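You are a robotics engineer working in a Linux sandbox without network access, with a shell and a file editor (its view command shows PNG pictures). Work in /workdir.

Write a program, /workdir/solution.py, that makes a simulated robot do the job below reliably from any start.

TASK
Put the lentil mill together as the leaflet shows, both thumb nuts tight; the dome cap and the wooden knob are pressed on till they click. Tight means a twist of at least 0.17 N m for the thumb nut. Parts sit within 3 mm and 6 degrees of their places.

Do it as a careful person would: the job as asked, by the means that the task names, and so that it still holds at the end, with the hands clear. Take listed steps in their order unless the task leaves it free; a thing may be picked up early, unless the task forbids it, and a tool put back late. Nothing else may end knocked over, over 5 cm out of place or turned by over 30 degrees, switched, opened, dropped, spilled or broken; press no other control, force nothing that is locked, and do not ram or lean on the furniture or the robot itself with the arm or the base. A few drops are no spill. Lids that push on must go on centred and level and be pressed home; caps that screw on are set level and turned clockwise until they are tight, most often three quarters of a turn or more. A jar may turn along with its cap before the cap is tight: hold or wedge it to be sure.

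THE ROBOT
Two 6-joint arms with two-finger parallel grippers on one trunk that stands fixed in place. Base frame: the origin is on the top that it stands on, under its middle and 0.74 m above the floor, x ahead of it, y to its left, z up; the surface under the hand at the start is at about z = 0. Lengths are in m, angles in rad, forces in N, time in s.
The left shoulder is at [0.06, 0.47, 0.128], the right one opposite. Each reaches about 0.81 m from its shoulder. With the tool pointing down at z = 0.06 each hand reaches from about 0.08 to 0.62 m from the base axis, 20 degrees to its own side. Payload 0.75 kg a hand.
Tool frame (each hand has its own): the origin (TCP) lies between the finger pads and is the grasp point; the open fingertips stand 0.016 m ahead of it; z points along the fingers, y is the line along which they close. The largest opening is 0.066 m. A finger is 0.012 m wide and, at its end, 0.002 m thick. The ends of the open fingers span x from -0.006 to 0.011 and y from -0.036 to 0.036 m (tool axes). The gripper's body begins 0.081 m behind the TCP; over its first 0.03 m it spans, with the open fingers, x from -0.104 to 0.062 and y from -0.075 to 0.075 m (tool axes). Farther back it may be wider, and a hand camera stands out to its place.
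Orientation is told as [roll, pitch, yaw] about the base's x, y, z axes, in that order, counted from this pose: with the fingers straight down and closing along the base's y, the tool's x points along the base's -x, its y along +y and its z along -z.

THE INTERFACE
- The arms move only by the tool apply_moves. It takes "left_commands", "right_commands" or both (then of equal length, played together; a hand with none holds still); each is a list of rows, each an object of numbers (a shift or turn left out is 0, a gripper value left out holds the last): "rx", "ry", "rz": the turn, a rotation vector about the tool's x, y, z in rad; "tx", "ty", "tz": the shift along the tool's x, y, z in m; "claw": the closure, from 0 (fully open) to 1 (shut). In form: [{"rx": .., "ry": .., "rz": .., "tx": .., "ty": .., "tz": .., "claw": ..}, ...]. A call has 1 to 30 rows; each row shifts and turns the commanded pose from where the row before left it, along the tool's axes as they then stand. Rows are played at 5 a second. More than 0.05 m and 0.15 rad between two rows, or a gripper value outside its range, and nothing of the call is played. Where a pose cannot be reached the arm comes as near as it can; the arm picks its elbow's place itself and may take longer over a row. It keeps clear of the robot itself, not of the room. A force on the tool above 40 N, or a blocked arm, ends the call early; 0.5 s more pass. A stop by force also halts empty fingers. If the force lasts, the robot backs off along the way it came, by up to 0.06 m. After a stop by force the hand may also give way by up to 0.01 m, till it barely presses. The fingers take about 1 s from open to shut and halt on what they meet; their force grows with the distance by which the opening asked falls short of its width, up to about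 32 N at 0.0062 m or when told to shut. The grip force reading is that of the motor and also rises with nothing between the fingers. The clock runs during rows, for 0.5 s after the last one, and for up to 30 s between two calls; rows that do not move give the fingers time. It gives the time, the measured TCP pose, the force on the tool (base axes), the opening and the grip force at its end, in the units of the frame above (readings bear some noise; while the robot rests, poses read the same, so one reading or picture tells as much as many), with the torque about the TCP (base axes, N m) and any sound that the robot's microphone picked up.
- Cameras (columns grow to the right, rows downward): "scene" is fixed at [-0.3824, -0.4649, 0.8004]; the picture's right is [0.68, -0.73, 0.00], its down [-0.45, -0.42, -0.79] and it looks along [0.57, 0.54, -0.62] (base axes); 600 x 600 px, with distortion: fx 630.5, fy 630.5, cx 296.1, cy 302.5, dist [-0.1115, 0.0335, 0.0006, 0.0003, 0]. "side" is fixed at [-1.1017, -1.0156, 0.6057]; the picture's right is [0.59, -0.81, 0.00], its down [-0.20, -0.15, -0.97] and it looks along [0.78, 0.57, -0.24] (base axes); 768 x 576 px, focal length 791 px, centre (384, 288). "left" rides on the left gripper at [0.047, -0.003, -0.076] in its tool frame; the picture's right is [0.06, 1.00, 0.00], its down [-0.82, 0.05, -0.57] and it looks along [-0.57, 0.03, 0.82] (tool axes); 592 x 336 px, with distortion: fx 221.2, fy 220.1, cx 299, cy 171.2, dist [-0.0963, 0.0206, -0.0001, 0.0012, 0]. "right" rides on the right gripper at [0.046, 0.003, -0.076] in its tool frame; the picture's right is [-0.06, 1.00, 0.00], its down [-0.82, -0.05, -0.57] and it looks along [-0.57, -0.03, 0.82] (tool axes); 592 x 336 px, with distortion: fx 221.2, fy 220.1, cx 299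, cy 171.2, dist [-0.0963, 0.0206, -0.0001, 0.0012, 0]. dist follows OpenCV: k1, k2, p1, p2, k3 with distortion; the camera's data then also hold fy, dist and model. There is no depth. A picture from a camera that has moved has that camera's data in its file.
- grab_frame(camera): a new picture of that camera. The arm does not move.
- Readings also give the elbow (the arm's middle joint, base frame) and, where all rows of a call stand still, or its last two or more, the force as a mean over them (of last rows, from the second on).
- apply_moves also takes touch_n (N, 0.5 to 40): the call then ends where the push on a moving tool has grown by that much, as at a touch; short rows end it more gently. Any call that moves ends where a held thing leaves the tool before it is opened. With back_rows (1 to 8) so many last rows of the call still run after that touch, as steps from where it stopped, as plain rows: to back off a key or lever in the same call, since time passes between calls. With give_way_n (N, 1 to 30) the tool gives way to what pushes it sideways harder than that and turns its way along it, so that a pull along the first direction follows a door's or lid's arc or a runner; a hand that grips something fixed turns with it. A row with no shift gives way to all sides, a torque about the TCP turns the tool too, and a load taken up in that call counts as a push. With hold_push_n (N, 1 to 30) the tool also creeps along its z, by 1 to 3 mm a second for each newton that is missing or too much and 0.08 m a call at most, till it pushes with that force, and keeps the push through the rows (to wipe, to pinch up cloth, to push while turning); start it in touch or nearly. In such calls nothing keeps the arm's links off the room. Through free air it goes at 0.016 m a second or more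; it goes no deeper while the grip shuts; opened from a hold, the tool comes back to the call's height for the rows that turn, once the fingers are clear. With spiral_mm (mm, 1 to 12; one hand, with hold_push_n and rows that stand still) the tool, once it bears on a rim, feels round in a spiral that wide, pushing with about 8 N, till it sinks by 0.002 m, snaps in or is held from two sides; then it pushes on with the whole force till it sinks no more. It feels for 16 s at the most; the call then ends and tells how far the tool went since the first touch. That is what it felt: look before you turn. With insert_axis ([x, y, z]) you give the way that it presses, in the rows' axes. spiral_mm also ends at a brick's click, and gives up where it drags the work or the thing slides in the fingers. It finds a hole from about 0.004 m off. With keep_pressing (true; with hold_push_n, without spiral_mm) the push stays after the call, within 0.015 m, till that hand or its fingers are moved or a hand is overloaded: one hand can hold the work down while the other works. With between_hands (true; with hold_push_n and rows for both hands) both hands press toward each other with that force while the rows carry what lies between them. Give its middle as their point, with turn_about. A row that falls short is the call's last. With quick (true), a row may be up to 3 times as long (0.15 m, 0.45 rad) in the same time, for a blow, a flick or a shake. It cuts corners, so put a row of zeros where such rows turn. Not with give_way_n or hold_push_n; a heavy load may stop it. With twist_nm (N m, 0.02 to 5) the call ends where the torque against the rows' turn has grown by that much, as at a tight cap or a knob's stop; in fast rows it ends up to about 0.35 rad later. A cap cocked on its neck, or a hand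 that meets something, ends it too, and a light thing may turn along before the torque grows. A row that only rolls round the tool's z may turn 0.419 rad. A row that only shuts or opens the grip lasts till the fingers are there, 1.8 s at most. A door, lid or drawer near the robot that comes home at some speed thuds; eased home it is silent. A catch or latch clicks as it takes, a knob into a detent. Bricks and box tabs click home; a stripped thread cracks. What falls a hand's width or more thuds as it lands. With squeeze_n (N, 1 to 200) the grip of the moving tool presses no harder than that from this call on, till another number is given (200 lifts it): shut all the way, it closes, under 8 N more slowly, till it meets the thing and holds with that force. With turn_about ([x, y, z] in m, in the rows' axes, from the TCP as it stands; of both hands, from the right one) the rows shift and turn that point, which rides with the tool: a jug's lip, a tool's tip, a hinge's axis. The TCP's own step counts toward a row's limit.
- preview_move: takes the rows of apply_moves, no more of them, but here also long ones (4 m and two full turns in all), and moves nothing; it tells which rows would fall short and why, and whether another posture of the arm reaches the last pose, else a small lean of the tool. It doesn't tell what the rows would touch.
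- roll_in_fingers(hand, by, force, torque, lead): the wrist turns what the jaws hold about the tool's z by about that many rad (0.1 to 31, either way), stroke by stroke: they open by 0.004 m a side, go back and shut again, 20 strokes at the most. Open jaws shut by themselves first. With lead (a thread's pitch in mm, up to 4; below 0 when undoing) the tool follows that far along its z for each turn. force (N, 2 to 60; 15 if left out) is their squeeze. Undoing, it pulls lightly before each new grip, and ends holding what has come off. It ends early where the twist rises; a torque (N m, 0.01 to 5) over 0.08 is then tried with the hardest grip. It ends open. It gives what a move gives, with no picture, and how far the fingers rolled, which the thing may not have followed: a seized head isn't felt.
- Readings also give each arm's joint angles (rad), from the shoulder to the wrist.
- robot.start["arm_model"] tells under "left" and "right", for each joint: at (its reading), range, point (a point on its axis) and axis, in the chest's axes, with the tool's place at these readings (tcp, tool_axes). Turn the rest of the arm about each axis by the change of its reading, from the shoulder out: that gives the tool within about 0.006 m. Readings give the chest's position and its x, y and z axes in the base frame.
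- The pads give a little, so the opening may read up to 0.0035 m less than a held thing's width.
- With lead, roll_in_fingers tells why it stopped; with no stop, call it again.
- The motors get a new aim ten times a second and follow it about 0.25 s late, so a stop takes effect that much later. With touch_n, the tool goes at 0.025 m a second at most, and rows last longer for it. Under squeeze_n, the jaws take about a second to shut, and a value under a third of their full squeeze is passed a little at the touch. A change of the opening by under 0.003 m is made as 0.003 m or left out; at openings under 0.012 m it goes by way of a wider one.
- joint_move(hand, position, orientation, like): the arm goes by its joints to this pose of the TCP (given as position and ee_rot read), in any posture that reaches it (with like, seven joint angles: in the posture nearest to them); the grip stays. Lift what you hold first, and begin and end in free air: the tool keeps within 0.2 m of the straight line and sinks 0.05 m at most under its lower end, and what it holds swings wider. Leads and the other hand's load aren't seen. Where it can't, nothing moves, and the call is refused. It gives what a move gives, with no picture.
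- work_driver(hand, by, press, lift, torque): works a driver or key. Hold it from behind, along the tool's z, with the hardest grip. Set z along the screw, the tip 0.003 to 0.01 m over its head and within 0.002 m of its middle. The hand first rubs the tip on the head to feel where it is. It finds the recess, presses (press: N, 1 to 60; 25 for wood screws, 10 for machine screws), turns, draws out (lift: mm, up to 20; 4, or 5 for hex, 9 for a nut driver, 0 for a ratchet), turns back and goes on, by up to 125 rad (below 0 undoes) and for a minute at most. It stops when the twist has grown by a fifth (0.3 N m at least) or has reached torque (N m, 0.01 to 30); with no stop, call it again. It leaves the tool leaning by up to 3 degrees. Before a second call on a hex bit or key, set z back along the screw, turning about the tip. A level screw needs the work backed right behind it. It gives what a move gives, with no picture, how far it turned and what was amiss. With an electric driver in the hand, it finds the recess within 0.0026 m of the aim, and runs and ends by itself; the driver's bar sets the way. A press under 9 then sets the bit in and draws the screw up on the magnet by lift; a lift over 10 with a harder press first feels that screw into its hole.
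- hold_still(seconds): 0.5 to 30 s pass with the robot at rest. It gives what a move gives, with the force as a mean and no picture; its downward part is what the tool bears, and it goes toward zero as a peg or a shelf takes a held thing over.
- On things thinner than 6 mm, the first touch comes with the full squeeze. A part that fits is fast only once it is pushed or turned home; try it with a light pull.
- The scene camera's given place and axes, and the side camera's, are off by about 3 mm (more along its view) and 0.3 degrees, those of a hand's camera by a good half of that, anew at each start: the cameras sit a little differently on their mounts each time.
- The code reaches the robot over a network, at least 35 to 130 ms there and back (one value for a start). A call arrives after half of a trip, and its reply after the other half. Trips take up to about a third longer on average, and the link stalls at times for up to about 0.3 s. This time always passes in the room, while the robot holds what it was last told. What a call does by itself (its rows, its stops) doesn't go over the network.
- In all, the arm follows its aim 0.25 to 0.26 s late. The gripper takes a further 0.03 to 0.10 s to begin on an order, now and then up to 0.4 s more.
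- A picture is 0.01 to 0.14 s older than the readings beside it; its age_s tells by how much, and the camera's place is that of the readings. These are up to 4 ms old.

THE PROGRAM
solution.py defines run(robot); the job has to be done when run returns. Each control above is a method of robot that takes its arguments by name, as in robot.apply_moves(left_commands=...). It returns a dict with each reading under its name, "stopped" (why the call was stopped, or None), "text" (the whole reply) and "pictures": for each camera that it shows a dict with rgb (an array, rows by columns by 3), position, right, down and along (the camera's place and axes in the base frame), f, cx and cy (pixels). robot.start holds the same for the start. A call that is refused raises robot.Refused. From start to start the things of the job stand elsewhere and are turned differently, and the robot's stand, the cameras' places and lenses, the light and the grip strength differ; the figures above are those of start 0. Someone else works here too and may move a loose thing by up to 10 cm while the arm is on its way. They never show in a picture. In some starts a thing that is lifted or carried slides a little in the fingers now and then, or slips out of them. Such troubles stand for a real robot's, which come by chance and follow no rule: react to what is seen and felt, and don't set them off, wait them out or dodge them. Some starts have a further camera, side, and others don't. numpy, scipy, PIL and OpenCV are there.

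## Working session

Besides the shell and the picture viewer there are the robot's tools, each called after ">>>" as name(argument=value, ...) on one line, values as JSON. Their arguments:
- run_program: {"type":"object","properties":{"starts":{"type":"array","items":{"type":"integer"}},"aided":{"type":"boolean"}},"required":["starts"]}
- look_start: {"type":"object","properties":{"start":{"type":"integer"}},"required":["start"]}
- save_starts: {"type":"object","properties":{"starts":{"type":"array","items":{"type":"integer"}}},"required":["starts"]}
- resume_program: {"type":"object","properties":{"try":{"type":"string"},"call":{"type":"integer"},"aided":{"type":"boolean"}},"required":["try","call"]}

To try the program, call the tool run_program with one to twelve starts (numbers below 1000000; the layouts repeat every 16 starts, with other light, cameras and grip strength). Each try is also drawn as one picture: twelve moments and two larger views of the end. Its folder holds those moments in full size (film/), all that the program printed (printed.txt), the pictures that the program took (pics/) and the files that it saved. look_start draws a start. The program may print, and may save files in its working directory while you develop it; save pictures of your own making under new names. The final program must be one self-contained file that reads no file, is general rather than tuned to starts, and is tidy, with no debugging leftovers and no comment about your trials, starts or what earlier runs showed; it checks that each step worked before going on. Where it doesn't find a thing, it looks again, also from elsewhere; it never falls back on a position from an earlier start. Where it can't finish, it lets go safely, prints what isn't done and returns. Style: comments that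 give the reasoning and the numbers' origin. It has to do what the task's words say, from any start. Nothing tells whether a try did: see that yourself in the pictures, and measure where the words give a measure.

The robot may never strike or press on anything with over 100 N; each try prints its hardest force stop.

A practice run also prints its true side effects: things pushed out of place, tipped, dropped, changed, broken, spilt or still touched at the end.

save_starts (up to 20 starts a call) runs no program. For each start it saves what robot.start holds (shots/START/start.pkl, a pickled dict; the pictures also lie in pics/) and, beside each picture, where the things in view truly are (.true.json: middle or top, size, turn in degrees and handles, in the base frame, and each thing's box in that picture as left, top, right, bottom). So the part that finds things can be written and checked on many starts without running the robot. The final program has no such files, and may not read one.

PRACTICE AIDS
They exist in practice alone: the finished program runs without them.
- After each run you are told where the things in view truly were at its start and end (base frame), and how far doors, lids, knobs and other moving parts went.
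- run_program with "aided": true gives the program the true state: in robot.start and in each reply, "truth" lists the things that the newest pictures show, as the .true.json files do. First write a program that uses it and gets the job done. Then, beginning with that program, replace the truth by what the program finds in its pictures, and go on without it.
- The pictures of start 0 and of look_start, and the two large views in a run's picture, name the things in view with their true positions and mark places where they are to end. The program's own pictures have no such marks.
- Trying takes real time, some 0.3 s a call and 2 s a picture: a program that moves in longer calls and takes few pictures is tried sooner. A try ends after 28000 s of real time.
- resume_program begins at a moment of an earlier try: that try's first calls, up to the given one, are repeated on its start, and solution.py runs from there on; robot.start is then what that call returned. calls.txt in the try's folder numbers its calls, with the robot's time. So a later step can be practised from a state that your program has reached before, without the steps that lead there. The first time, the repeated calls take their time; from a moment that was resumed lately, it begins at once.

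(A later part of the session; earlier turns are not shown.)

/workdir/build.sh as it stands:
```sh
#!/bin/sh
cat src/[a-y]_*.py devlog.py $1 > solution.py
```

```bash
cd /workdir && cat src/j_job.py
```

```text
# ----------------------------------------------------------------------------
# Fitting a part
# ----------------------------------------------------------------------------

# For each part: how high over its seat it must arrive to clear what it goes onto, and the heights
# over its seat at which it meets a close fit (mm).
WAYS_IN = {SPINDLE: (32, (12,)),
           CONE: (86, (78, 66.3, 16)),
           RING: (86, (8,)),
           HOPPER: (66, (31.8, 20.1, 14.8)),
           NUT: (11.3, (11.3,)),
           COLLAR: (30, (22, 10.3)),
           CRANK: (19.7, (11.7,)),
           CAP: (8, (8,)),
           KNOB: (13.3, (13.3,))}
# The point of a part that meets its counterpart first (mm above its origin).
MOUTHS = {SPINDLE: -12, HOPPER: 26.2}
NUT_PITCH, NUT_TURNS = 0.001, 6   # from the thread's start to the seat
HOME_GAP = 0.0025   # a part that has come as near as this to its seat drops onto it when let go
TIGHT = 0.17   # N m
WRIST_END = 2.95   # rad; its range ends at 3.14


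def clicked(sounds):
    return any(word in sounds for word in ('snap', 'click'))


class Fitting(Handling):
    """The left hand brings each part to its seat: the mill stands within its easy reach, but not the right one's."""

    def take_aim(self, arm):
        """Looks at the held part and the mill together; gives the part's place."""
        shot, seat = arm.look(), arm.held.seat
        self.sight_held(shot, arm)
        mill = Sight(shot, MILL, inverse(shot.pose) @ self.rig.mill, belief(shot, 0.0005, 0.002),
                     others=self.screens(shot, MILL, arm))
        log_sight('aim', arm.held, mill, shot, gap(mill.place, self.rig.mill) * 1e3)  # DEV
        base = mill.place if mill.score > 0.35 else self.rig.mill
        if arm.held.kind is not KNOB:
            return base @ seat
        # The crank turns freely and has some play: its pin is where the picture shows it.
        crank = self.part(CRANK)
        sight = Sight(shot, CRANK.model, inverse(shot.pose) @ crank.place, belief(shot, 0.0005, (0.03, 0.005, 0.1)),
                      inverse(shot.pose) @ base @ crank.seat, self.screens(shot, crank, arm))
        log_sight('crank', crank, sight, shot, gap(sight.place, base @ crank.seat) * 1e3)  # DEV
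        if sight.score > 0.35:
            crank.place = sight.place
        return frame((crank.place @ inverse(crank.seat) @ seat)[:3, 3], (base @ seat)[:3, :3])

    def height(self, arm, place):
        """How far the held part is above its place."""
        return (arm.pose @ arm.grip)[2, 3] - place[2, 3]

    def wiggle(self, arm, place, below, twist):
        """Feels for the way in till the held part has sunk to below; a keyed part is also tried turned by twist."""
        for attempt, turned in enumerate((0, twist, -twist)):
            level = self.height(arm, place)
            if level < below:
                return True
            if attempt:
                over = lifted(place, level + 0.002) @ frame(yaw=turned) @ inverse(arm.grip)
                arm.glide(lifted(arm.pose, 0.002), speed=0.02)
                arm.glide(over, speed=0.02)
                arm.dip(self.height(arm, place) - level + 0.002)
            if self.height(arm, place) > below:
                arm.feel(6, 4 + attempt)
            log('   wiggle', attempt, gap(arm.pose @ arm.grip, place) * 1e3, arm.force)  # DEV
        return self.height(arm, place) < below

    def lower(self, arm):
        """Brings the held part over its seat and into its first close fit; gives its place."""
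        kind = arm.held.kind
        over, gates = WAYS_IN[kind]
        self.travel(arm, lifted(self.rig.mill @ arm.held.seat, over * MM + 0.012) @ inverse(arm.grip))
        place = self.take_aim(arm)
        # The last look and the fine setting are made in free air, just over the first thing it could touch.
        free = {CONE: 86, HOPPER: 39.8, COLLAR: 30, CRANK: 19.7}.get(kind, gates[0]) * MM + 0.003
        arm.glide(lifted(place, free) @ inverse(arm.grip), rest=2)
        place = self.take_aim(arm)
        mouth = apply(arm.grip, (0, 0, MOUTHS.get(kind, 0) * MM))
        arm.poise(lifted(place, gates[0] * MM) @ inverse(arm.grip), mouth, free - gates[0] * MM, 0.7 * MM)
        log('   over', gap(arm.pose @ arm.grip, place) * 1e3)  # DEV
        arm.dip(self.height(arm, place) - gates[0] * MM + 0.005)
        log('   dipped', gap(arm.pose @ arm.grip, place) * 1e3, arm.force, sound(arm))  # DEV
        return place

    def release(self, arm, place, state='fitted'):
        part = arm.held
        self.let_go(arm, state)
        part.place = place
        log_after(self, arm, part)  # DEV

    def sink(self, arm, place, level):
        arm.glide(lifted(place, level) @ inverse(arm.grip), speed=0.025,
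                  start=lifted(place, self.height(arm, place)) @ inverse(arm.grip))
        log('   sunk', level * 1e3, gap(arm.pose @ arm.grip, place) * 1e3, arm.force, sound(arm))  # DEV

    def slide_down(self, arm, place):
        """Takes a part that only rests on its seat through its close fits."""
        kind = arm.held.kind
        twist = {CONE: 0.08, HOPPER: 0.02, CRANK: 0.06, RING: 0.05}.get(kind, 0.0)
        for number, gate in enumerate(np.array(WAYS_IN[kind][1]) * MM):
            if number and self.height(arm, place) > gate - 0.002:
                self.sink(arm, place, gate - 0.005)
            if not self.wiggle(arm, place, gate - 0.002, twist):
                if number:
                    # It is threaded on and can't fall off; let go, it levels itself and may slide on.
                    self.release(arm, lifted(place, gate), 'perched')
                raise Trouble('the %s does not go on' % kind.name)
        self.sink(arm, place, -0.003)
        self.sight_held(arm.look(), arm)
        level = self.height(arm, place)
        if level > HOME_GAP:
            self.release(arm, lifted(place, level), 'perched')
            raise Trouble('the %s does not go all the way down' % kind.name)
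        self.release(arm, place)

    # ---- the drawer

    def slide_in(self, arm):
        """The drawer's back end is set on the plinth's ledge and slid in as far as the fingers can follow."""
        part = arm.held
        self.travel(arm, self.drawer_pose(arm, self.rig.mill @ part.seat, (-0.095, 0, 0.02)))
        place = self.take_aim(arm)
        arm.glide(self.drawer_pose(arm, place, (-0.0915, 0, 0.007)), speed=0.03, rest=2)
        place = self.take_aim(arm)
        arm.poise(self.drawer_pose(arm, place, (-0.0915, 0, 0.001)), apply(arm.grip, (0.087, 0, 0)), 0.006, 1.0 * MM)
        arm.dip(arm.pose[2, 3] - self.drawer_pose(arm, place, (-0.0915, 0, 0.0005))[2, 3])
        log('   on ledge', gap(arm.pose @ arm.grip, place) * 1e3, arm.force)  # DEV
        reached = self.feed(arm, place, -0.041, 0.0035)
        if reached < -0.055:
            arm.glide(self.drawer_pose(arm, place, (-0.1, 0, 0.002)), speed=0.03)
            raise Trouble('the drawer does not go in')
        self.let_go(arm, 'perched', play=0.01)
        part.place = place @ frame((reached, 0, 0))

    def push_drawer(self, part):
        """Takes the half-open drawer by its knob and slides it home."""
        arm, place = self.left, self.rig.mill @ part.seat
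        grip = frame((-0.021, 0, 0.028), HAND_DOWN) @ frame((-DRAWER_KNOB.ahead, 0, 0))
        self.make_way(arm)
        self.travel(arm, lifted(part.place @ grip, 0.035), DRAWER_KNOB.jaws)
        shot = arm.look()
        guesses = [part.place] + [place @ frame((x, 0, 0)) for x in np.arange(-0.08, 0.001, 0.01)]
        sight = seek(shot, DRAWER.model, guesses, belief(shot, (0.005, 0.001, 0.001), 0.01), 6, self.screens(shot, part), 3)
        log_sight('loose', part, sight, shot)  # DEV
        if not sight or sight.score < 0.3:
            part.state = 'missing'
            raise Trouble('the drawer is not in its opening')
        part.place = place @ frame(((inverse(place) @ sight.place)[0, 3], 0, 0))
        arm.glide(lifted(part.place @ grip, 0.03), rest=0)
        self.grasp(arm, part, DRAWER_KNOB, grip)
        try:
            self.feed(arm, place, 0.0, 0.0015)
            self.sight_held(arm.look(), arm)
        finally:
            out = (inverse(place) @ arm.pose @ arm.grip)[0, 3]
            arm.relax()
            arm.fingers(0.027)
            arm.held, part.state, part.place = None, 'perched', place @ frame((out, 0, 0))
            arm.glide(nudge(arm.pose, np.r_[-0.008 * place[:3, 0] + 0.07 * UP, 0, 0, 0]))
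        log('   home', out * 1e3)  # DEV
        if out < -0.0022:
            raise Trouble('the drawer does not go home')
        part.state, part.place = 'fitted', place

    def drawer_pose(self, arm, place, offset):
        """The tool's pose for the drawer at offset from its place.

        The opening is only 2 mm higher than the drawer. So it goes in with its back end 3 mm low, which
        then surely lies on the ledge (it turns in the fingers as need be), and is levelled once inside.
        """
        pivot = frame(DRAWER.hold.point)
        pitch = np.interp(offset[0], (-0.08, -0.055), (0.045, 0.005))
        return place @ frame(offset) @ pivot @ frame(R=turn((0, pitch, 0))) @ inverse(arm.grip @ pivot)

    def feed(self, arm, place, end, tolerance):
        """Slides the held drawer on toward end, step by step, steering it along; gives how far it came.

        Its front is kept 1.2 mm high: else its back end would rise against the spindle's bearing.
        """
        track = np.array([0, 0, 0.0012])
        steer, sideways = track.copy(), [0.0018, -0.0018, 0.0032, -0.0032, 0.0]

        def where():
            return apply(inverse(place) @ arm.pose @ arm.grip, DRAWER.hold.point) - DRAWER.hold.point

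        def slide(x):
            arm.glide(self.drawer_pose(arm, place, steer + (x, 0, 0)), speed=0.025,
                      start=self.drawer_pose(arm, place, steer + (where()[0], 0, 0)))

        while True:
            before = where()[0]
            last = end - before < 0.016
            slide(end + (0.007 if end == 0 else 0.003) if last else before + 0.013)
            at = where()
            log('   fed', at * 1e3, steer * 1e3, arm.force)  # DEV
            stuck = last or at[0] - before < 0.005
            if stuck and (at[0] > end - tolerance or not sideways):
                return at[0]
            steer[1:] += 0.6 * (track - at)[1:]
            if stuck:
                slide(at[0] - 0.006)
                # At the opening it has met one of the sides; farther in, the bearing.
                change = sideways.pop(0) - track[1]
                change = np.array([0, change, 0] if at[0] < -0.08 else [0, 0, 0.0007])
                track, steer = track + change, steer + change
            steer = steer.clip(track - 0.003, track + 0.003)

    # ---- the thumb nuts

    def regrip(self, arm, place, level):
        """Lets go of the nut, turns the hand back above it, and grips it again on the stud's axis.

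        Gives the twist that the empty wrist's own friction reads as.
        """
        arm.fingers(NUT_ON_STUD.width + 0.006)
        arm.dip(-0.011, 0.03)
        arm.anchor()
        arm.roll(-WRIST_END * arm.chain.senses[5])
        friction = -arm.twist
        tool = lifted(frame(place[:3, 3]) @ grip_pose(NUT_ON_STUD, yaw_of(arm.pose @ frame(R=HAND_DOWN)), 0.0), level)
        arm.poise(tool, (0, 0, 0.012), 0.011, 1.2 * MM)
        arm.dip(arm.pose[2, 3] - tool[2, 3], 0.03)
        log('   regrip', friction, arm.miss(tool, (0, 0, 0.012)) * 1e3, gap(tool, arm.pose)[3:] * 1e3)  # DEV
        arm.fingers(0.0)
        arm.grip = inverse(arm.pose) @ lifted(place, level)
        return friction

    def tighten(self, arm, friction):
        """Turns on in small steps till the nut takes well over TIGHT; gives the most that it took."""
        twists = [0.0]
        for _ in range(18):
            arm.roll(arm.aim_q[5] + 0.04 * arm.chain.senses[5], twist_nm=1.0)
            twists.append(arm.twist - friction)
            # Readings scatter by 0.03 N m, so two in a row count. The pads slip at about 0.35 N m.
            if np.mean(twists[-2:]) > 0.28 or arm.reply['stopped']:
                break
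        log('   tighten', friction, ' '.join('%.2f' % t for t in twists), brief(arm))  # DEV
        return np.convolve(twists, (0.5, 0.5)).max()

    def screw_on(self, arm, place):
        """Turns the nut down in strokes of the wrist, and tightens it."""
        if not self.wiggle(arm, place, 0.009, 0.0):
            raise Trouble('the nut does not go onto its stud')
        part, clockwise, frictions = arm.held, arm.chain.senses[5], []
        turns = NUT_TURNS - np.clip(part.place[2, 3] - place[2, 3] - 0.0015, 0, None) / NUT_PITCH if part.on_stud else 0.0
        part.on_stud = True
        try:
            if abs(arm.grip[0, 3]) > 0.002 or turns > 0:
                frictions.append(self.regrip(arm, place, (NUT_TURNS - max(0.0, turns)) * NUT_PITCH))
            for _ in range(14):
                # Quick as far as the thread is sure to run free, then slowly, so that the stop comes gently.
                start, free = arm.q[5] * clockwise, (NUT_TURNS - 0.3 - turns) * 2 * np.pi
                for end, step in ((min(WRIST_END, start + free), 0.4), (WRIST_END, 0.12)):
                    if end > arm.q[5] * clockwise + 0.05 and not arm.reply['stopped']:
                        arm.roll(end * clockwise, step, twist_nm=0.08)
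                turns += (arm.q[5] * clockwise - start) / (2 * np.pi)
                stopped = arm.reply['stopped']
                log('   rolled', turns, arm.twist, arm.force, arm.opening * 1e3, brief(arm))  # DEV
                frictions.append(self.regrip(arm, place, max(0.0, NUT_TURNS - turns) * NUT_PITCH))
                if stopped and self.tighten(arm, np.median(frictions)) > TIGHT + 0.06:
                    break
            else:
                raise Trouble('the nut does not get tight')
        finally:
            self.release(arm, place, 'perched')
        part.state = 'fitted'

    # ---- the cap and the knob

    def press_on(self, arm, place):
        """The cap slides on freely, and clicks under a push of some 10 N."""
        for push in (8, 14, 20, 26):
            arm.feel(push, 4)
            log('   pressed', push, gap(arm.pose @ arm.grip, place) * 1e3, arm.force, arm.heard)  # DEV
            if clicked(arm.heard):
                return self.release(arm, place)
        raise Trouble('the cap does not click')

    def set_knob(self, arm, place):
        """Only slides the knob onto its pin: pushed from above, the crank would prise the cap off."""
        arm.glide(lifted(place, 0.003) @ inverse(arm.grip), speed=0.02)
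        log('   knob on', gap(arm.pose @ arm.grip, place) * 1e3, arm.force, arm.heard)  # DEV
        if self.height(arm, place) > 0.008:
            raise Trouble('the knob does not go onto its pin')
        self.release(arm, place, 'perched')

    def pinch_knob(self, knob):
        """The right hand, held level, presses the knob home: one finger on it, one under the crank."""
        arm = self.right
        self.make_way(arm)
        stack = KNOB.height + 0.0115   # from the crank's underside to the knob's top
        middle = (KNOB.height - stack / 2) * UP
        ahead = unit((knob.place[:3, 3] - arm.chain.shoulder) * (1, 1, 0))
        R = np.array([np.cross(UP, ahead), UP, ahead]).T

        def tool(back, up=0.0):
            return frame(knob.place[:3, 3] + middle - R @ (0.002, -up, 0.007 + back), R)

        def aim_from(back):
            """Sights the knob, and gives the shift that would turn the crank to its place."""
            arm.glide(tool(back), speed=0.08, rest=2)
            shot = arm.look()
            self.sight_mill(shot, arm)
            sight = seek(shot, KNOB.model, [knob.place], belief(shot, (0.004, 0.001, 0.003), 0.02), 10,
                         self.screens(shot, knob))
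            log_sight('loose', knob, sight, shot, sight and gap(sight.place, knob.place) * 1e3)  # DEV
            if not sight or sight.score < 0.33:
                knob.state = 'missing'
                raise Trouble('the knob is not on the crank')
            knob.place = upright(sight.place)
            return self.rig.mill[:3, 0] * (knob.seat - inverse(self.rig.mill) @ knob.place)[0, 3]

        high = arm.need(tool(0.06, 0.11))
        ready, home = self.cruising(arm, high), False
        self.travel(arm, ready, 0.056)
        arm.anchor(high)
        try:
            aim_from(0.055)
            for _ in range(4):
                swing = aim_from(0.025)
                if home and np.linalg.norm(swing) < 0.003:
                    knob.state = 'fitted'
                    return
                arm.arrive(tool(0.0), -0.006 * ahead)
                arm.fingers(0.0)
                log('   pinched', arm.opening * 1e3, swing * 1e3, arm.heard)  # DEV
                # Short of its click the knob stands 1.5 mm higher; the pads give by 1 mm.
                home = clicked(self.left.heard + arm.heard) and abs(arm.opening - stack + 0.001) < 0.002
                if np.linalg.norm(swing) > 0.002:
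                    arm.glide(nudge(arm.pose, np.r_[swing, 0, 0, 0]), speed=0.01)
                    knob.place = nudge(knob.place, np.r_[swing, 0, 0, 0])
                arm.relax()
                arm.fingers(0.056)
            raise Trouble('the knob does not click')
        finally:
            arm.glide(tool(0.055), width=0.056)
            arm.glide(tool(0.06, 0.11), speed=0.08)
            arm.anchor(ready)
```

```bash
cd /workdir && cat src/k_steps.py devlog.py t8.py lib2.py show.sh embed.py
```

```text
# ----------------------------------------------------------------------------
# The job, step by step, and what to do after a mishap
# ----------------------------------------------------------------------------

ROUNDS = 20   # moves and mishaps allowed for one step


class Job(Fitting):

    first_shots = ()   # those of the calibration, which also serve the first search

    def seat_strain(self, arm, part, place, hold, grip, clutter):
        if part.kind is DRAWER:
            return max(self.strain(arm, place @ frame((x, 0, 0)) @ grip, FULL_OPENING, clutter, 0.04)
                       for x in (-0.095, -0.04))
        return self.strain(arm, place @ grip, hold.width + 0.008, clutter, WAYS_IN[part.kind][0] * MM + 0.015)

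    def plan(self, part, start, turns=None):
        """The easiest plan for the left hand to bring a part from start to its seat."""
        kind = part.kind
        ends = [self.rig.mill @ part.seat @ frame(yaw=t) for t in (kind.turns() if turns is None else turns)]
        pitches = PITCHES[:1] if kind is NUT else PITCHES   # a nut is turned about the wrist's axis
        return self.best_grip(self.left, part, start, kind.hold, pitches, ends, self.seat_strain, self.clutter(part), {})

    def plan_shift(self, part):
        """The easiest plan to carry a part to where the left hand can take it on from; its strain counts both."""
        clutter, known, best, spots = self.clutter(part), {}, NO_PLAN, self.spots(part)
        for hold in part.kind.holds:
            extra = 0.0 if hold is part.kind.hold else 1.5
            for number, ends in enumerate(spots):
                for arm in self.arms if best.strain > extra + 1 + 0.3 * number else ():
                    plan = self.best_grip(arm, part, part.place, hold, PITCHES, ends, self.take_strain, clutter, known)
                    if plan.strain + extra < best.strain:
                        onward = self.plan(part, plan.place).strain
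                        best = easiest(best, plan._replace(strain=plan.strain + extra + onward))
        return best

    def shift(self, part, plan):
        log('  shift', part.kind.name, plan.arm.side, part.kind.holds.index(plan.hold), plan.strain, plan.place[:2, 3] * 1e3)  # DEV
        if self.take(part, plan):
            self.set_down(plan.arm, plan.place)

    def in_lane(self, part):
        if part.kind in (DRAWER, SPINDLE) or self.part(DRAWER).state == 'fitted':
            return False
        return cKDTree(self.lane()[:, :2]).query(part.cloud[:, :2])[0].min() < 0.006

    def hemmed_in(self, part):
        """Whether the parts still to be fitted before it would leave no good way to take a loose part."""
        coming = [apply(self.rig.mill @ other.seat, other.kind.cloud) for other in self.parts[:self.parts.index(part)]]
        hold = part.kind.hold

        def within_reach(clutter):
            return any(self.take_strain(arm, part, part.place, hold, grip_pose(hold, spin, pitch), clutter) < 1.5
                       for pitch in PITCHES[:5] for arm in self.arms for spin in hold.spins)

        return part.kind is not SPINDLE and not within_reach(self.clutter(part, coming)) and within_reach(self.clutter(part))

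    def fetch(self, part):
        """One move toward having a loose part in the left hand: it may first be shifted, and so may others."""
        for other in self.those('loose'):
            if other is not part and (self.in_lane(other) or self.hemmed_in(other)):
                plan = self.plan_shift(other)
                if plan is not NO_PLAN:
                    return self.shift(other, plan)
                if self.in_lane(other):
                    raise Trouble('the %s lies in the way of the drawer' % other.kind.name)
        plan = self.plan(part, part.place)
        if part.kind is not SPINDLE and plan.strain > 1.2:
            detour = self.plan_shift(part)
            if detour.strain + 0.5 < plan.strain:
                return self.shift(part, detour)
        if plan is NO_PLAN:
            raise Trouble('no grip suits the %s' % part.kind.name)
        log('  plan', part.kind.name, plan.strain, [np.degrees(Rotation.from_matrix((p @ plan.grip)[:3, :3] @ HAND_DOWN).as_euler('xyz'))[1:] for p in (part.place, plan.place)])  # DEV
        if self.take(part, plan):
            part.seat, part.on_stud = inverse(self.rig.mill) @ plan.place, False
            self.left.heard = self.right.heard = ''

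    def seat_part(self, place):
        """Takes the held part from its first close fit to its place."""
        way = {NUT: self.screw_on, CAP: self.press_on, KNOB: self.set_knob}.get(self.left.held.kind, self.slide_down)
        way(self.left, place)

    def sight_perched(self, shot, part):
        """Fits a part that is on its spindle or stud, at whatever height and heading it rests there."""
        kind, place = part.kind, self.rig.mill @ part.seat
        levels = np.array((0, 3, 6) + WAYS_IN[kind][1]) * MM
        turns = wrap(np.arange(0, 2 * np.pi / kind.fold, 0.1), 2 * np.pi / kind.fold) if kind.fold else (0,)
        guesses = [lifted(place, level) @ frame(yaw=t) for level in levels for t in turns]
        return seek(shot, kind.model, guesses, belief(shot, (0.0008, 0.0008, 0.003), (0.02, 0.02, 0.1)), 2,
                    self.screens(shot, part), 6)

    def take_up_again(self, part):
        """Looks at a part that was left on the mill, and goes on with it if it is not home."""
        arm, kind, place = self.left, part.kind, self.rig.mill @ part.seat
        plan = self.plan(part, place, (0,))
        if plan is NO_PLAN:
            raise Trouble('no grip suits the %s where it is' % kind.name)
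        self.make_way(arm)
        self.travel(arm, lifted(place @ plan.grip, WAYS_IN[kind][0] * MM + 0.015), plan.hold.jaws)
        shot = arm.look()
        sight = self.sight_perched(shot, part)
        log_sight('loose', part, sight, shot, sight and gap(sight.place, place) * 1e3)  # DEV
        if not sight or sight.score < 0.33:
            part.state = 'missing'
            raise Trouble('the %s is not on the mill' % kind.name)
        part.place = place
        part.place = part.alike(sight.place)
        off = gap(part.place, place)
        if kind not in (NUT, CAP) and off[2] < HOME_GAP and np.abs(off[3:]).max() < 0.06:
            part.state, part.place = 'fitted', place
            return
        arm.glide(lifted(upright(part.place) @ plan.grip, 0.02))
        self.grasp(arm, part, plan.hold, plan.grip)
        if not part.on_stud:
            arm.dip(0.004)
        self.seat_part(place)

    def take_stock(self):
        """After a mishap: notes what has left the fingers, and gets the hands free and into free air."""
        for arm in self.arms:
            part = arm.held
            if part:
                arm.relax()
                arm.fingers(0.0)
                place = self.rig.mill @ part.seat
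                if arm.opening > 0.001:
                    self.sight_held(arm.look(), arm)
                else:
                    arm.held, part.place, part.state = None, arm.pose @ arm.grip, 'missing'
                    log('   DROPPED', part.kind.name, part.place[:3, 3] * 1e3)  # DEV
                    if np.hypot(*gap(part.place, place)[:2]) < (0.085 if part.kind is DRAWER else 0.01):
                        part.place, part.state = place, 'perched'
            self.rise_clear(arm)
            # On the table it stands level again, and can be taken afresh. The spindle would not stand.
            if arm.held and part.kind is not SPINDLE:
                self.put_aside(arm)

    def advance(self, part):
        """Does the next thing that the step with this part calls for."""
        if part.state == 'held' and part.kind is DRAWER:
            self.slide_in(self.left)
        elif part.state == 'held':
            self.seat_part(self.lower(self.left))
        elif self.those('missing'):
            shots, self.first_shots = self.first_shots, ()
            self.search(shots)
        elif part.state == 'loose':
            self.fetch(part)
        else:
            {DRAWER: self.push_drawer, KNOB: self.pinch_knob}.get(part.kind, self.take_up_again)(part)

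    def prepare(self):
        for arm in self.arms:
            arm.anchor(arm.home)
        self.find_furniture()
        self.first_shots = self.calibrate(self.right) + self.calibrate(self.left)
        for shot in self.first_shots:
            self.rig.place(shot)
        self.refine_leaflet(self.first_shots)
        log_rig(self)  # DEV

    def assemble(self):
        rounds, troubled = dict.fromkeys(self.parts, 0), False
        while len(self.those('fitted')) < len(self.parts):
            part = next(part for part in self.parts if part.state != 'fitted')
            rounds[part] += 1
            if rounds[part] > ROUNDS:
                raise Trouble('too many mishaps with the %s' % part.kind.name)
            log_round(self, part, rounds[part], troubled)  # DEV
            try:
                if troubled:
                    self.take_stock()
                troubled = False
                self.advance(part)
            except (Trouble, self.robot.Refused) as trouble:
                log('TROUBLE', str(trouble)[:200], [f'{f.name}:{f.lineno}' for f in traceback.extract_tb(trouble.__traceback__)][1:])  # DEV
                print('Mishap with the %s: %s' % (part.kind.name, str(trouble).partition(';')[0]))
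                troubled = True
            if 'pop' in self.left.heard + self.right.heard and self.part(CAP).state == 'fitted':
                # The cap has been prised off its catch.
                self.part(CAP).state, self.left.heard, self.right.heard = 'perched', '', ''

    def withdraw(self):
        """Leaves the hands empty and clear of everything, as far as that can be done safely."""
        for action in (self.take_stock, self.lay_down, lambda: self.make_way(self.left), lambda: self.make_way(self.right)):
            try:
                action()
            except (Trouble, self.robot.Refused) as trouble:
                print('On withdrawing: %s' % trouble)

    def lay_down(self):
        """A spindle that is still in the hand goes back into its block."""
        arm = self.left
        if arm.held:
            self.set_down(arm, upright(self.block) if arm.held.kind is SPINDLE else upright(arm.pose @ arm.grip, 0.0))


def run(robot):
    robot = Counted(robot)  # DEV
    job = Job(robot)
    try:
        job.prepare()
        job.assemble()
    except (Trouble, robot.Refused) as trouble:
        print('Giving up: %s' % trouble)
    finally:
        job.withdraw()
    undone = [part.kind.name for part in job.parts if part.state != 'fitted']
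    print('Not fitted: ' + ', '.join(undone) if undone else 'The mill is put together.')

import pickle, time, traceback, base64, zlib
np.set_printoptions(suppress=True,precision=1,linewidth=250)
_LOG=open('dev.txt','w');TRUTH={}
def log(*a):
    print(*[(round(float(x),3) if isinstance(x,float) else x) for x in a],file=_LOG,flush=True)
def note_truth(reply):
    t=reply.get('truth')
    for x in t or []: TRUTH.setdefault(x['name'],[]).append(x)
    return t
_N=[0]
def keep(shot,tag,**kw):
    if not hasattr(shot,'number'):
        _N[0]+=1;shot.number=_N[0]
        d={k:getattr(shot,k,None) for k in('focal','centre','dist','pose','side','q','opening','tool','number','truth')};d.update(kw,tag=tag,png=cv2.imencode('.png',shot.rgb)[1])
        with open('shots.pkl','ab') as f: pickle.dump(d,f)
def log_sight(tag,part,sight,shot,extra=''):
    name=part.kind.name if part else ''
    keep(shot,tag)
    with open('sights.pkl','ab') as f: pickle.dump((shot.number,tag,name,sight and sight.pose,sight and sight.score),f)
    t=[x for x in getattr(shot,'truth',None) or [] if x['name']==name]
    if t and sight: t=min(t,key=lambda x:np.linalg.norm(np.array(x['centre'])-(shot.tool[:3,3] if tag!='loose' else sight.place[:3,3])));t=f"T{[round(c*1000) for c in t['centre']]} {t['yaw']:.0f} {t['tilt']}"
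    log(f'   #{shot.number}',tag,*((round(sight.score,2),sight.count) if sight else ('none',)),*([sight.place[:3,3]*1e3,round(np.degrees(yaw_of(sight.place)))] if sight and tag in('loose','held') else []),extra,t if t and tag in('loose','held') else '')
def log_move(arm,path,width):
    with open('moves.pkl','ab') as f: pickle.dump((arm.side,np.array(path),arm.q,arm.force,arm.opening,arm.held and arm.held.kind.name,arm.reply['time']),f)
    if arm.reply['stopped'] or 'out of reach' in arm.reply['text']: log('   !!',brief(arm))
def brief(arm):
    return ' | '.join(l for l in arm.reply['text'].split('\n') if not l.startswith(('left_','right_','chest','time','left joints','right joints')))[:500]
def sound(arm): return brief(arm)
def tell(arm):
    shot=arm.look();keep(shot,'tell');names=('flour drawer',) if arm.held and arm.held.kind is DRAWER else ('spindle','mill crank','dome cap','wooden knob')
    return ' '.join(f"{t['name'].split()[-1][:2]}{[round(c*1000) for c in t['centre']]}{t['yaw']:.0f}/{t['tilt']}" for t in shot.truth or [] if t['name'] in names and t['centre'][2]>0.02).replace(', ',',')
class Counted:
    def __init__(s,r,n=0): s._r,s.n=r,n
    def __getattr__(s,k):
        f=getattr(s._r,k)
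        if k in('start','Refused'): return f
        def g(**kw): s.n+=1;return f(**kw)
        return g
def checkpoint(job,tag,**kw):
    P=job.parts;d=dict(call=job.robot.n,tag=tag,kw=kw,start={k:v for k,v in job.start0.items() if k!='truth'},rig={k:getattr(job.rig,k) for k in('x','mill_guess','sights')},
      parts=[(p.seat,p.place,p.state,p.on_stud) for p in P],job={k:getattr(job,k) for k in('leaflet','block')},
      arms=[dict({k:getattr(a,k) for k in('q','aim','aim_q','trim','grip','home','opening','force')},held=a.held and P.index(a.held),hold=a.held and a.held.kind.holds.index(a.hold)) for a in(job.left,job.right)])
    d['start']['pictures']={k:dict(v,rgb=0*v['rgb']) for k,v in d['start']['pictures'].items()}
    with open('states.pkl','ab') as f: pickle.dump(d,f)
    log('   CHECK',tag,job.robot.n)
def restore(robot,blob):
    d=pickle.loads(zlib.decompress(base64.b64decode(blob)));K={k.name:k for k,_ in STEPS}
    class Rb: start=d['start']
    job=Job(Rb);job.start0=d['start'];job.robot=job.left.robot=job.right.robot=Counted(robot,d['call'])
    job.rig.__dict__.update(d['rig']);job.__dict__.update(d['job'])
    for p,x in zip(job.parts,d['parts']): p.seat,p.place,p.state,p.on_stud=x
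    for a,x in zip((job.left,job.right),d['arms']):
        a.__dict__.update(x);a.held=None if x['held'] is None else job.parts[x['held']];a.hold=a.held and a.held.kind.holds[x['hold']]
    return job,d['kw']
KINDS={k.name:k for k,_ in STEPS}
def place_of(t):
    k=KINDS[t['name']];dy,dx={DRAWER:(90,-32),RING:(90,0),CRANK:(0,-31)}.get(k,(0,0))
    return frame([*t['centre'][:2],k.rest],yaw=np.radians(t['yaw']+dy))@frame((dx*MM,0,0))
def log_rig(job):
    rig=job.rig
    pickle.dump(({k:getattr(rig,k) for k in('x','mill_guess','sights')},job.leaflet,{k:v for k,v in job.robot.start.items() if k!='truth'}),open('rig.pkl','wb'))
    log('rig',np.degrees(rig.x[:6]),np.degrees(rig.x[15:21]),rig.mill[:3,3]*1e3,job.leaflet is not None and job.leaflet[:2,3]*1e3)
def log_found(chosen,shots):
    log('found',len(shots),' '.join(f"{l.kind.name.split()[-1 if l.kind not in(CONE,RING) else 0]}({l.place[0,3]*1e3:.0f},{l.place[1,3]*1e3:.0f}){l.score:.2f}/{l.weight:.1f}" for l in chosen))
def log_after(job,arm,part):
    if part.kind is not KNOB:
        shot=arm.look();s=job.sight_perched(shot,part);log_sight('after',part,s,shot,s and gap(s.place,job.rig.mill@part.seat)*1e3)
def log_round(job,part,n,troubled):
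    if not hasattr(job,'start0'): job.start0=job.robot.start
    if not troubled: checkpoint(job,part.kind.name+' '+part.state)
    log('STEP' if n==1 else 'ROUND',part.kind.name,part.state,n,max(a.reply['time'] for a in job.arms))
from lib2 import *
import time
from t7 import OUT,place_of,KINDS
def load(run):
    S=shots_of(run);rigd,leaf,start=pickle.load(open(f'runs/{run}/rig.pkl','rb'))
    class Rb: pass
    Rb.start=start
    job=Job(Rb);job.rig.__dict__.update(rigd);job.leaflet=leaf
    T=[s for s in S.values() if s.tag in('mill','tour') and s.number<=max(x.number for x in S.values() if x.tag=='tour')]
    for s in T: job.rig.place(s)
    truth={}
    for s in T:
        for t in s.truth:
            if t['name'] in KINDS: truth[(t['name'],round(t['centre'][0],2),round(t['centre'][1],2))]=(KINDS[t['name']],place_of(t))
    return job,T,list(truth.values())
def blockers(job):
    B=[apply(job.rig.mill,MILL_CLOUD),POST]+[a.chain.shoulder*(1,1,0)+lattice((-0.1,0.1),(-0.1,0.1),(0,0.07),0.2) for a in(job.left,job.right)]
    B.append(apply(job.leaflet,np.vstack([LEAFLET_CLOUD,LEAFLET_CLOUD*(1,1,0)])))
    return B
if __name__=='__main__':
  for run in sys.argv[1:]:
    job,T,truth=load(run);area=((0.0,job.rig.mill[1,3]-0.40),(0.62,job.rig.mill[1,3]+0.5));B=blockers(job)
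    res={k:[] for k in OUT};t0=time.time()
    for s in T:
        tv=TopView(s,area,B)
        for k,(P,Tn,ny) in OUT.items():
            res[k]+=[(*p,s.number) for p in tv.peaks(P,Tn,np.arange(ny)*2*np.pi/ny,3)]
    pickle.dump(res,open(f'tmp/peaks_{run}.pkl','wb'))
    print(run,len(T),len(truth),round(time.time()-t0))
    for k,L in res.items():
        L.sort(reverse=True);o=[]
        for sc,x,y,yaw,n in L[:14]:
            near=min(truth,key=lambda t:np.hypot(x-t[1][0,3],y-t[1][1,3]));d=np.hypot(x-near[1][0,3],y-near[1][1,3])
            on=min(truth,key=lambda t:np.hypot(*(apply(t[1],t[0].cloud)[:,:2]-(x,y)).T).min());d2=np.hypot(*(apply(on[1],on[0].cloud)[:,:2]-(x,y)).T).min()
            o.append(('*' if near[0] is k and d<0.007 else on[0].name.split()[-1 if on[0] not in(CONE,RING) else 0][:2] if d2<0.02 else '?')+'%d'%(sc*100))
        print('  ',k.name[:12].ljust(12),' '.join(o))
import pickle,sys,numpy as np,glob,cv2;cv2.setNumThreads(1)
exec(''.join(open(f).read() for f in sorted(glob.glob('/workdir/src/[a-y]_*.py'))))
np.set_printoptions(suppress=True,precision=3,linewidth=200)
def loadall(p):
    o=[]
    with open(p,'rb') as f:
        while 1:
            try:o.append(pickle.load(f))
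            except EOFError: return o
st=pickle.load(open('/workdir/shots/0/start.pkl','rb'));ch={s:Chain(st,s) for s in SIDES}
def log(*a): pass
from vw import grid,gam
def mkshot(d):
    s=Shot.__new__(Shot);s.rgb=cv2.imdecode(d['png'],1);s.image=cv2.GaussianBlur(s.rgb.astype(np.float32),(0,0),0.6)
    for k in('focal','centre','dist','pose','side','q','opening','tool','number','truth','tag'): setattr(s,k,d.get(k))
    s.free=np.ones(s.rgb.shape[:2],bool);s.field=None
    if s.side: s.mask_fingers(inverse(s.pose)@s.tool,s.opening)
    return s
def shots_of(run): return {d['number']:mkshot(d) for d in loadall(f'/workdir/runs/{run}/shots.pkl')}
def draw(s,items,k=1,g=0.7):
    im=cv2.resize(gam(np.ascontiguousarray(s.rgb[:,:,::-1]),g),None,fx=k,fy=k,interpolation=cv2.INTER_CUBIC)
    for n,(model,pose) in enumerate(items):
        for u,v in Outline(s,model,pose).pixels: im[int((v+.5)*k),int((u+.5)*k)]=[(0,255,0),(255,0,255),(0,255,255),(255,255,0)][n%4]
    cv2.putText(im,str(s.number),(5,20),0,0.6,(0,255,255),2)
    return im
MODELS={k.name:k.model for k,_ in STEPS};MODELS['']=MILL
#!/bin/sh
# show.sh run from-pattern
sed -n "/${2:-STEP}/,\$p" runs/$1/dev.txt | grep -v '^ *~*\^*~*$' | sed 's/  */ /g; s/\[ /[/g;' | cut -c1-${3:-170}
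# embed.py RUN CALL tail.py -> solution.py that resumes from that checkpoint
import sys,pickle,zlib,base64,os
f=open(f'runs/{sys.argv[1]}/states.pkl','rb')
while 1:
    d=pickle.load(f)
    if d['call']==int(sys.argv[2]): break
os.system('./build.sh '+sys.argv[3])
open('solution.py','a').write('\nBLOB=%r\n'%base64.b64encode(zlib.compress(pickle.dumps(d))))
```

```bash
cd /workdir && sed -n 84,146p src/b_models.py; export OPENBLAS_NUM_THREADS=1; sed -i 's/;mt=\[t for s in T.*$//' t12.py; ./build.sh e0.py; timeout 500 python3 t12.py 020_start16 020_start17 020_start18 020_start19 2>&1 | tail -20
```

```text
                 Lathe([(3.4, 0), (3.4, 11.5), (3.4, 24), (2.3, 25), (0, 25)], rims=[0, 1, 3], pitch=1,
                       place=frame((CRANK_LENGTH * MM, 0, 0))))


def tube_model(outer, inner, height):
    return Model(Lathe([(outer, 0), (outer, height), (inner, height), (inner, 0)], rims=[0, 1, 2], pitch=1))


MILL = mill_model()
MILL_BOX = Block((-58, -92, 0), (58, 92, DECK + 8))
LEAFLET_SIZE = (154, 211, 261)   # a board that leans back; its upper corner from the middle of its lower edge
LEAFLET = Model(Wire(np.array(LEAFLET_SIZE) * [(0, -1, 0), (0, 1, 0), (1, 1, 1), (1, -1, 1)], pitch=6))
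BLOCK = Model(Lathe([(27, -BLOCK_TOP), (27, 0), (0, 0)], rims=[0, 1], pitch=2))


class Hold:
    """A way to hold a part: the pads close on point, across width, with the fingertips no lower than floor.

    spins lists the hand's headings in the part's frame, where only some will do. The point lies
    ahead of the wrist's axis, along the tool's x, by as much as the middle of the pads does.
    """

    def __init__(self, point, width, floor, spins=np.arange(24) * np.pi / 12, ahead=2.0):
        self.point, self.spins = np.array(point) * MM, spins
        self.width, self.floor, self.ahead = width * MM, floor * MM, ahead * MM
        self.jaws = min(FULL_OPENING, self.width + 0.018)   # the opening with which the hand comes down


class Kind:
    """A sort of part. The first of its holds is for fitting it; the others will do for moving it about.

    fold is the order of its symmetry about z (0: round), rest the height of its frame where it stands.
    """

    def __init__(self, name, model, fold, *holds, rest=0.0):
        self.name, self.model, self.fold, self.rest = name, model, fold, rest * MM
        self.holds, self.hold = holds, holds[0]
        self.cloud = model.cloud()
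        self.height = self.cloud[:, 2].max()
        self.middle = (self.cloud.min(0) + self.cloud.max(0)) / 2 * (1, 1, 0)   # of its footprint

    def turns(self, step=np.pi / 12):
        """The turns about z that leave it looking the same."""
        return np.arange(0, 2 * np.pi - 1e-6, 2 * np.pi / self.fold if self.fold else step)


ALONG, ACROSS = (0, np.pi), (np.pi / 2, -np.pi / 2)
# Only with the hand headed like the drawer does its camera show the mill's opening.
DRAWER = Kind('flour drawer', drawer_model(), 1, Hold((21, 0, 20), 56.2, 10, (0,)),
              *[Hold((x, 0, 20), 56.2, 10, ALONG) for x in (42, 72)], Hold((85.1, 0, 25), 4.2, 16, ACROSS),
              *[Hold((42, y, 25), 4.2, 16, ALONG) for y in (-26, 26)])
DRAWER_KNOB = Hold((-19, 0, 19), 16.8, 0)
SPINDLE = Kind('spindle', spindle_model(), 4, Hold((0, 0, 58), 10, 40), rest=BLOCK_TOP)
CONE = Kind('cone burr', Model(Lathe([(14, 0), (14, 10), (10.2, 20), (0, 20)], rims=[0, 2]),
                               Wire(square(5.2, 20), pitch=1)), 4, Hold((0, 0, 8), 28.3, 2.5))
RING = Kind('ring burr', ring_model(), 2, Hold((0, 0, 15), 47.8, 11.5))   # the fingertips clear its seat's rim
HOPPER = Kind('hopper', hopper_model(), 2, Hold((0, 0, 30), 19.2, 24, ACROSS), Hold((0, 0, 30), 19.2, 24))
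NUT = Kind('thumb nut', Model(Lathe([(8.2, 0), (8.2, 5), (11.7, 5), (11.7, 15), (3.1, 15), (3.1, 0)],
                                    rims=[0, 2, 3, 4], pitch=1)), 0, Hold((0, 0, 15), 23.7, 7, ahead=1.0))
NUT_ON_STUD = Hold((0, 0, 15), 23.7, 8, ahead=0.0)   # on the wrist's axis, to be turned
COLLAR = Kind('spacer collar', tube_model(10.55, 5.15, 9.8), 0, Hold((0, 0, 7), 21, 2))
CRANK = Kind('mill crank', crank_model(), 1, Hold((25, 0, 8), 11, 2.5, ALONG), Hold((45, 0, 8), 11, 2.5, ALONG),
             Hold((0, 0, 8), 21, 2.5), Hold((CRANK_LENGTH, 0, 20), 6.8, 13.5))
16 leaf 6>5 tour 6 close 1 [] 25
17 leaf 0>6 tour 11 close 3 ['cap 13 0'] 36
18 leaf 17>8 tour 2 close 4 [] 23
19 leaf -1>8 tour 2 close 4 [] 23
```

```bash
cd /workdir && ./build.sh e0.py && python3 -c "import ast;ast.parse(open('solution.py').read())"
```

```text
(no output)
```

>>> run_program(starts=[16,19,24], aided=true)

```text
start 16: the program ran to its end; ended at 3161 s after 1893 calls; force stops 0; side effects: none; picture: runs/021_start16/film.png
truly, at the start (base frame, m): flour drawer middle [0.232, 0.301, 0.019], turned 39.0 degrees; spindle middle [0.405, -0.025, 0.059], turned -88.0 degrees; cone burr middle [0.136, -0.068, 0.01], turned 87.0 degrees; ring burr middle [0.275, -0.045, 0.01], turned 70.0 degrees; hopper middle [0.475, 0.406, 0.018], turned -176.0 degrees; spacer collar middle [0.122, -0.147, 0.005], turned 171.0 degrees; mill crank middle [0.164, 0.097, 0.013], turned 18.0 degrees; thumb nut middle [0.208, 0.186, 0.008], turned -146.0 degrees; thumb nut middle [0.363, 0.484, 0.008], turned 163.0 degrees; dome cap middle [0.396, -0.205, 0.007], turned -145.0 degrees; wooden knob middle [0.357, -0.094, 0.015], turned -97.0 degrees; mung bean box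 middle [0.308, -0.441, 0.02], turned -88.0 degrees; red pepper tin middle [0.232, -0.441, 0.02], turned -90.0 degrees; wheat box middle [0.382, -0.441, 0.02], turned -92.0 degrees; brown carton left bottom flap middle [0.258, -0.595, 0.011], turned to 0.0 degrees (shut 90.0, open 0.0); brown carton left wall middle [0.35, -0.595, 0.011], turned to 2.0 degrees (shut 90.0, open 0.0)
truly, at the end (base frame, m): flour drawer middle [0.325, 0.12, 0.027], turned -90.0 degrees; spindle middle [0.345, 0.12, 0.098], turned -89.0 degrees; cone burr middle [0.345, 0.12, 0.076], turned 90.0 degrees; ring burr middle [0.346, 0.12, 0.076], turned 90.0 degrees; hopper middle [0.345, 0.119, 0.104], turned -90.0 degrees; spacer collar middle [0.346, 0.119, 0.127], turned -99.0 degrees; mill crank middle [0.346, 0.087, 0.143], turned -89.0 degrees; thumb nut middle [0.345, 0.05, 0.098], turned -172.0 degrees; thumb nut middle [0.345, 0.19, 0.098], turned 80.0 degrees; dome cap middle [0.345, 0.119, 0.151], turned -98.0 degrees; wooden knob middle [0.244, 0.178, 0.015], turned 103.0 degrees; wheat box middle [0.382, -0.441, 0.02], turned -92.0 degrees; mung bean box middle [0.308, -0.441, 0.02], turned -88.0 degrees; cress seed box middle [0.456, -0.441, 0.02], turned -94.0 degrees; red tape gun middle [0.364, -0.315, 0.029], turned 0.0 degrees; red pepper tin middle [0.232, -0.441, 0.02], turned -90.0 degrees
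truly, parts that move: brown carton left bottom flap turns from 90 (shut) to 0 (open) degrees: 0 at the start, 0 to 0 on the way, 0 at the end; brown carton left wall turns from 90 (shut) to 0 (open) degrees: 2 at the start, 2 to 2 on the way, 2 at the end
Mishap with the flour drawer: the drawer does not go home
Mishap with the wooden knob: the knob is not on the crank
Mishap with the wooden knob: the wooden knob is not to be found
Mishap with the wooden knob: the wooden knob is not to be found
Mishap with the wooden knob: the wooden knob is not to be found
Mishap with the wooden knob: the wooden knob is not to be found
Mishap with the wooden knob: the wooden knob is not to be found
Mishap with the wooden knob: the wooden knob is not to be found
Mishap with the wooden knob: the wooden knob is not to be found
Mishap with the wooden knob: the wooden knob is not to be found
Mishap with the wooden knob: the wooden knob is not where it was
Mishap with the wooden knob: the wooden knob is not to be found
Mishap with the wooden knob: the wooden knob is not to be found
Mishap with the wooden knob: the wooden knob is not to be found
Mishap with the wooden knob: the wooden knob is not where it was
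Mishap with the wooden knob: the wooden knob is not to be found
Giving up: too many mishaps with the wooden knob
Not fitted: wooden knob

start 19: the program ran to its end; ended at 1298 s after 719 calls; force stops 0; side effects: none; picture: runs/021_start19/film.png
truly, at the start (base frame, m): flour drawer middle [0.236, 0.251, 0.019], turned -106.0 degrees; spindle middle [0.288, -0.087, 0.059], turned -88.0 degrees; cone burr middle [0.23, 0.015, 0.01], turned 3.0 degrees; ring burr middle [0.33, -0.258, 0.01], turned 80.0 degrees; hopper middle [0.411, 0.326, 0.018], turned 1.0 degrees; spacer collar middle [0.47, -0.198, 0.005], turned -4.0 degrees; mill crank middle [0.185, 0.074, 0.013], turned 95.0 degrees; thumb nut middle [0.45, 0.204, 0.008], turned 112.0 degrees; thumb nut middle [0.462, 0.132, 0.008], turned -93.0 degrees; dome cap middle [0.392, -0.076, 0.007], turned -164.0 degrees; wooden knob middle [0.239, -0.155, 0.015], turned -104.0 degrees; spindle block middle [0.288, -0.087, 0.009], turned -88.0 degrees; mill leaflet middle [0.61, 0.014, 0.133], turned -90.0 degrees; red tape gun middle [0.364, -0.365, 0.029], turned 0.0 degrees
truly, at the end (base frame, m): flour drawer middle [0.326, 0.07, 0.027], turned -90.0 degrees; spindle middle [0.345, 0.071, 0.098], turned -91.0 degrees; cone burr middle [0.345, 0.071, 0.076], turned -93.0 degrees; ring burr middle [0.346, 0.07, 0.076], turned 90.0 degrees; hopper middle [0.345, 0.07, 0.104], turned 90.0 degrees; spacer collar middle [0.345, 0.07, 0.127], turned 70.0 degrees; mill crank middle [0.345, 0.039, 0.143], turned -91.0 degrees; thumb nut middle [0.345, 0.0, 0.098], turned 14.0 degrees; thumb nut middle [0.345, 0.14, 0.098], turned -144.0 degrees; dome cap middle [0.345,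 0.071, 0.151], turned -134.0 degrees; wooden knob middle [0.344, 0.006, 0.156], turned -87.0 degrees; wheat box middle [0.382, -0.491, 0.02], turned -92.0 degrees; red tape gun middle [0.364, -0.365, 0.029], turned 0.0 degrees; mung bean box middle [0.308, -0.491, 0.02], turned -88.0 degrees; cress seed box middle [0.456, -0.491, 0.02], turned -94.0 degrees; red pepper tin middle [0.232, -0.491, 0.02], turned -90.0 degrees
The mill is put together.

start 24: the program ran to its end; ended at 3781 s after 2383 calls; force stops 0; side effects: none; picture: runs/021_start24/film.png
truly, at the start (base frame, m): flour drawer middle [0.158, 0.227, 0.019], turned -49.0 degrees; spindle middle [0.307, -0.009, 0.059], turned -108.0 degrees; cone burr middle [0.454, 0.055, 0.01], turned -156.0 degrees; ring burr middle [0.449, 0.17, 0.01], turned 155.0 degrees; hopper middle [0.231, 0.397, 0.018], turned -133.0 degrees; spacer collar middle [0.412, -0.138, 0.005], turned -126.0 degrees; mill crank middle [0.207, -0.014, 0.013], turned -5.0 degrees; thumb nut middle [0.37, 0.372, 0.008], turned -115.0 degrees; thumb nut middle [0.478, 0.26, 0.008], turned -65.0 degrees; dome cap middle [0.206, -0.118, 0.007], turned -128.0 degrees; wooden knob middle [0.181, 0.122, 0.015], turned -169.0 degrees; mung bean box middle [0.308, -0.391, 0.02], turned -88.0 degrees; red pepper tin middle [0.232, -0.391, 0.02], turned -90.0 degrees; brown carton left bottom flap middle [0.258, -0.545, 0.011], turned to 0.0 degrees (shut 90.0, open 0.0); wheat box middle [0.382, -0.391, 0.02], turned -92.0 degrees; brown carton left wall middle [0.35, -0.545, 0.011], turned to 2.0 degrees (shut 90.0, open 0.0)
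truly, at the end (base frame, m): flour drawer middle [0.326, 0.17, 0.027], turned -90.0 degrees; spindle middle [0.345, 0.169, 0.098], turned -179.0 degrees; cone burr middle [0.346, 0.169, 0.076], turned -179.0 degrees; ring burr middle [0.346, 0.17, 0.076], turned 90.0 degrees; hopper middle [0.346, 0.169, 0.104], turned -90.0 degrees; spacer collar middle [0.346, 0.169, 0.128], turned -68.0 degrees; mill crank middle [0.347, 0.137, 0.143], turned -88.0 degrees; thumb nut middle [0.345, 0.24, 0.098], turned 177.0 degrees; thumb nut middle [0.293, -0.069, 0.011], turned -138.0 degrees; dome cap middle [0.346, 0.168, 0.152], turned -64.0 degrees; wooden knob middle [0.153, 0.395, 0.013], turned 81.0 degrees; wheat box middle [0.382, -0.391, 0.02], turned -92.0 degrees; mung bean box middle [0.308, -0.391, 0.02], turned -88.0 degrees; cress seed box middle [0.456, -0.391, 0.02], turned -94.0 degrees; brown carton left wall middle [0.35, -0.545, 0.011], turned to 2.0 degrees (shut 90.0, open 0.0); red pepper tin middle [0.232, -0.391, 0.02], turned -90.0 degrees
truly, parts that move: brown carton left bottom flap turns from 90 (shut) to 0 (open) degrees: 0 at the start, 0 to 0 on the way, 0 at the end; brown carton left wall turns from 90 (shut) to 0 (open) degrees: 2 at the start, 2 to 2 on the way, 2 at the end; brown carton left top flap turns from 90 (shut) to 0 (open) degrees: 0 at the start, 0 to 0 on the way, 0 at the end
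Mishap with the thumb nut: stopped in row 6 (left hand): the held thing left the tool
Mishap with the spacer collar: the spacer collar is not where it was
Mishap with the wooden knob: the knob is not on the crank
Mishap with the wooden knob: the wooden knob is not to be found
Mishap with the wooden knob: the wooden knob is not to be found
Mishap with the wooden knob: the wooden knob is not to be found
Mishap with the wooden knob: the wooden knob is not to be found
Mishap with the wooden knob: the wooden knob is not to be found
Mishap with the wooden knob: the wooden knob is not to be found
Mishap with the wooden knob: the wooden knob is not to be found
Mishap with the wooden knob: the wooden knob is not to be found
Mishap with the wooden knob: the wooden knob is not to be found
Mishap with the wooden knob: the wooden knob is not to be found
Mishap with the wooden knob: the wooden knob is not to be found
Mishap with the wooden knob: the wooden knob is not to be found
Mishap with the wooden knob: the wooden knob is not to be found
Mishap with the wooden knob: the wooden knob is not to be found
Mishap with the wooden knob: the wooden knob is not to be found
Mishap with the wooden knob: the wooden knob is not to be found
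Mishap with the wooden knob: the wooden knob is not to be found
Giving up: too many mishaps with the wooden knob
Not fitted: wooden knob
```

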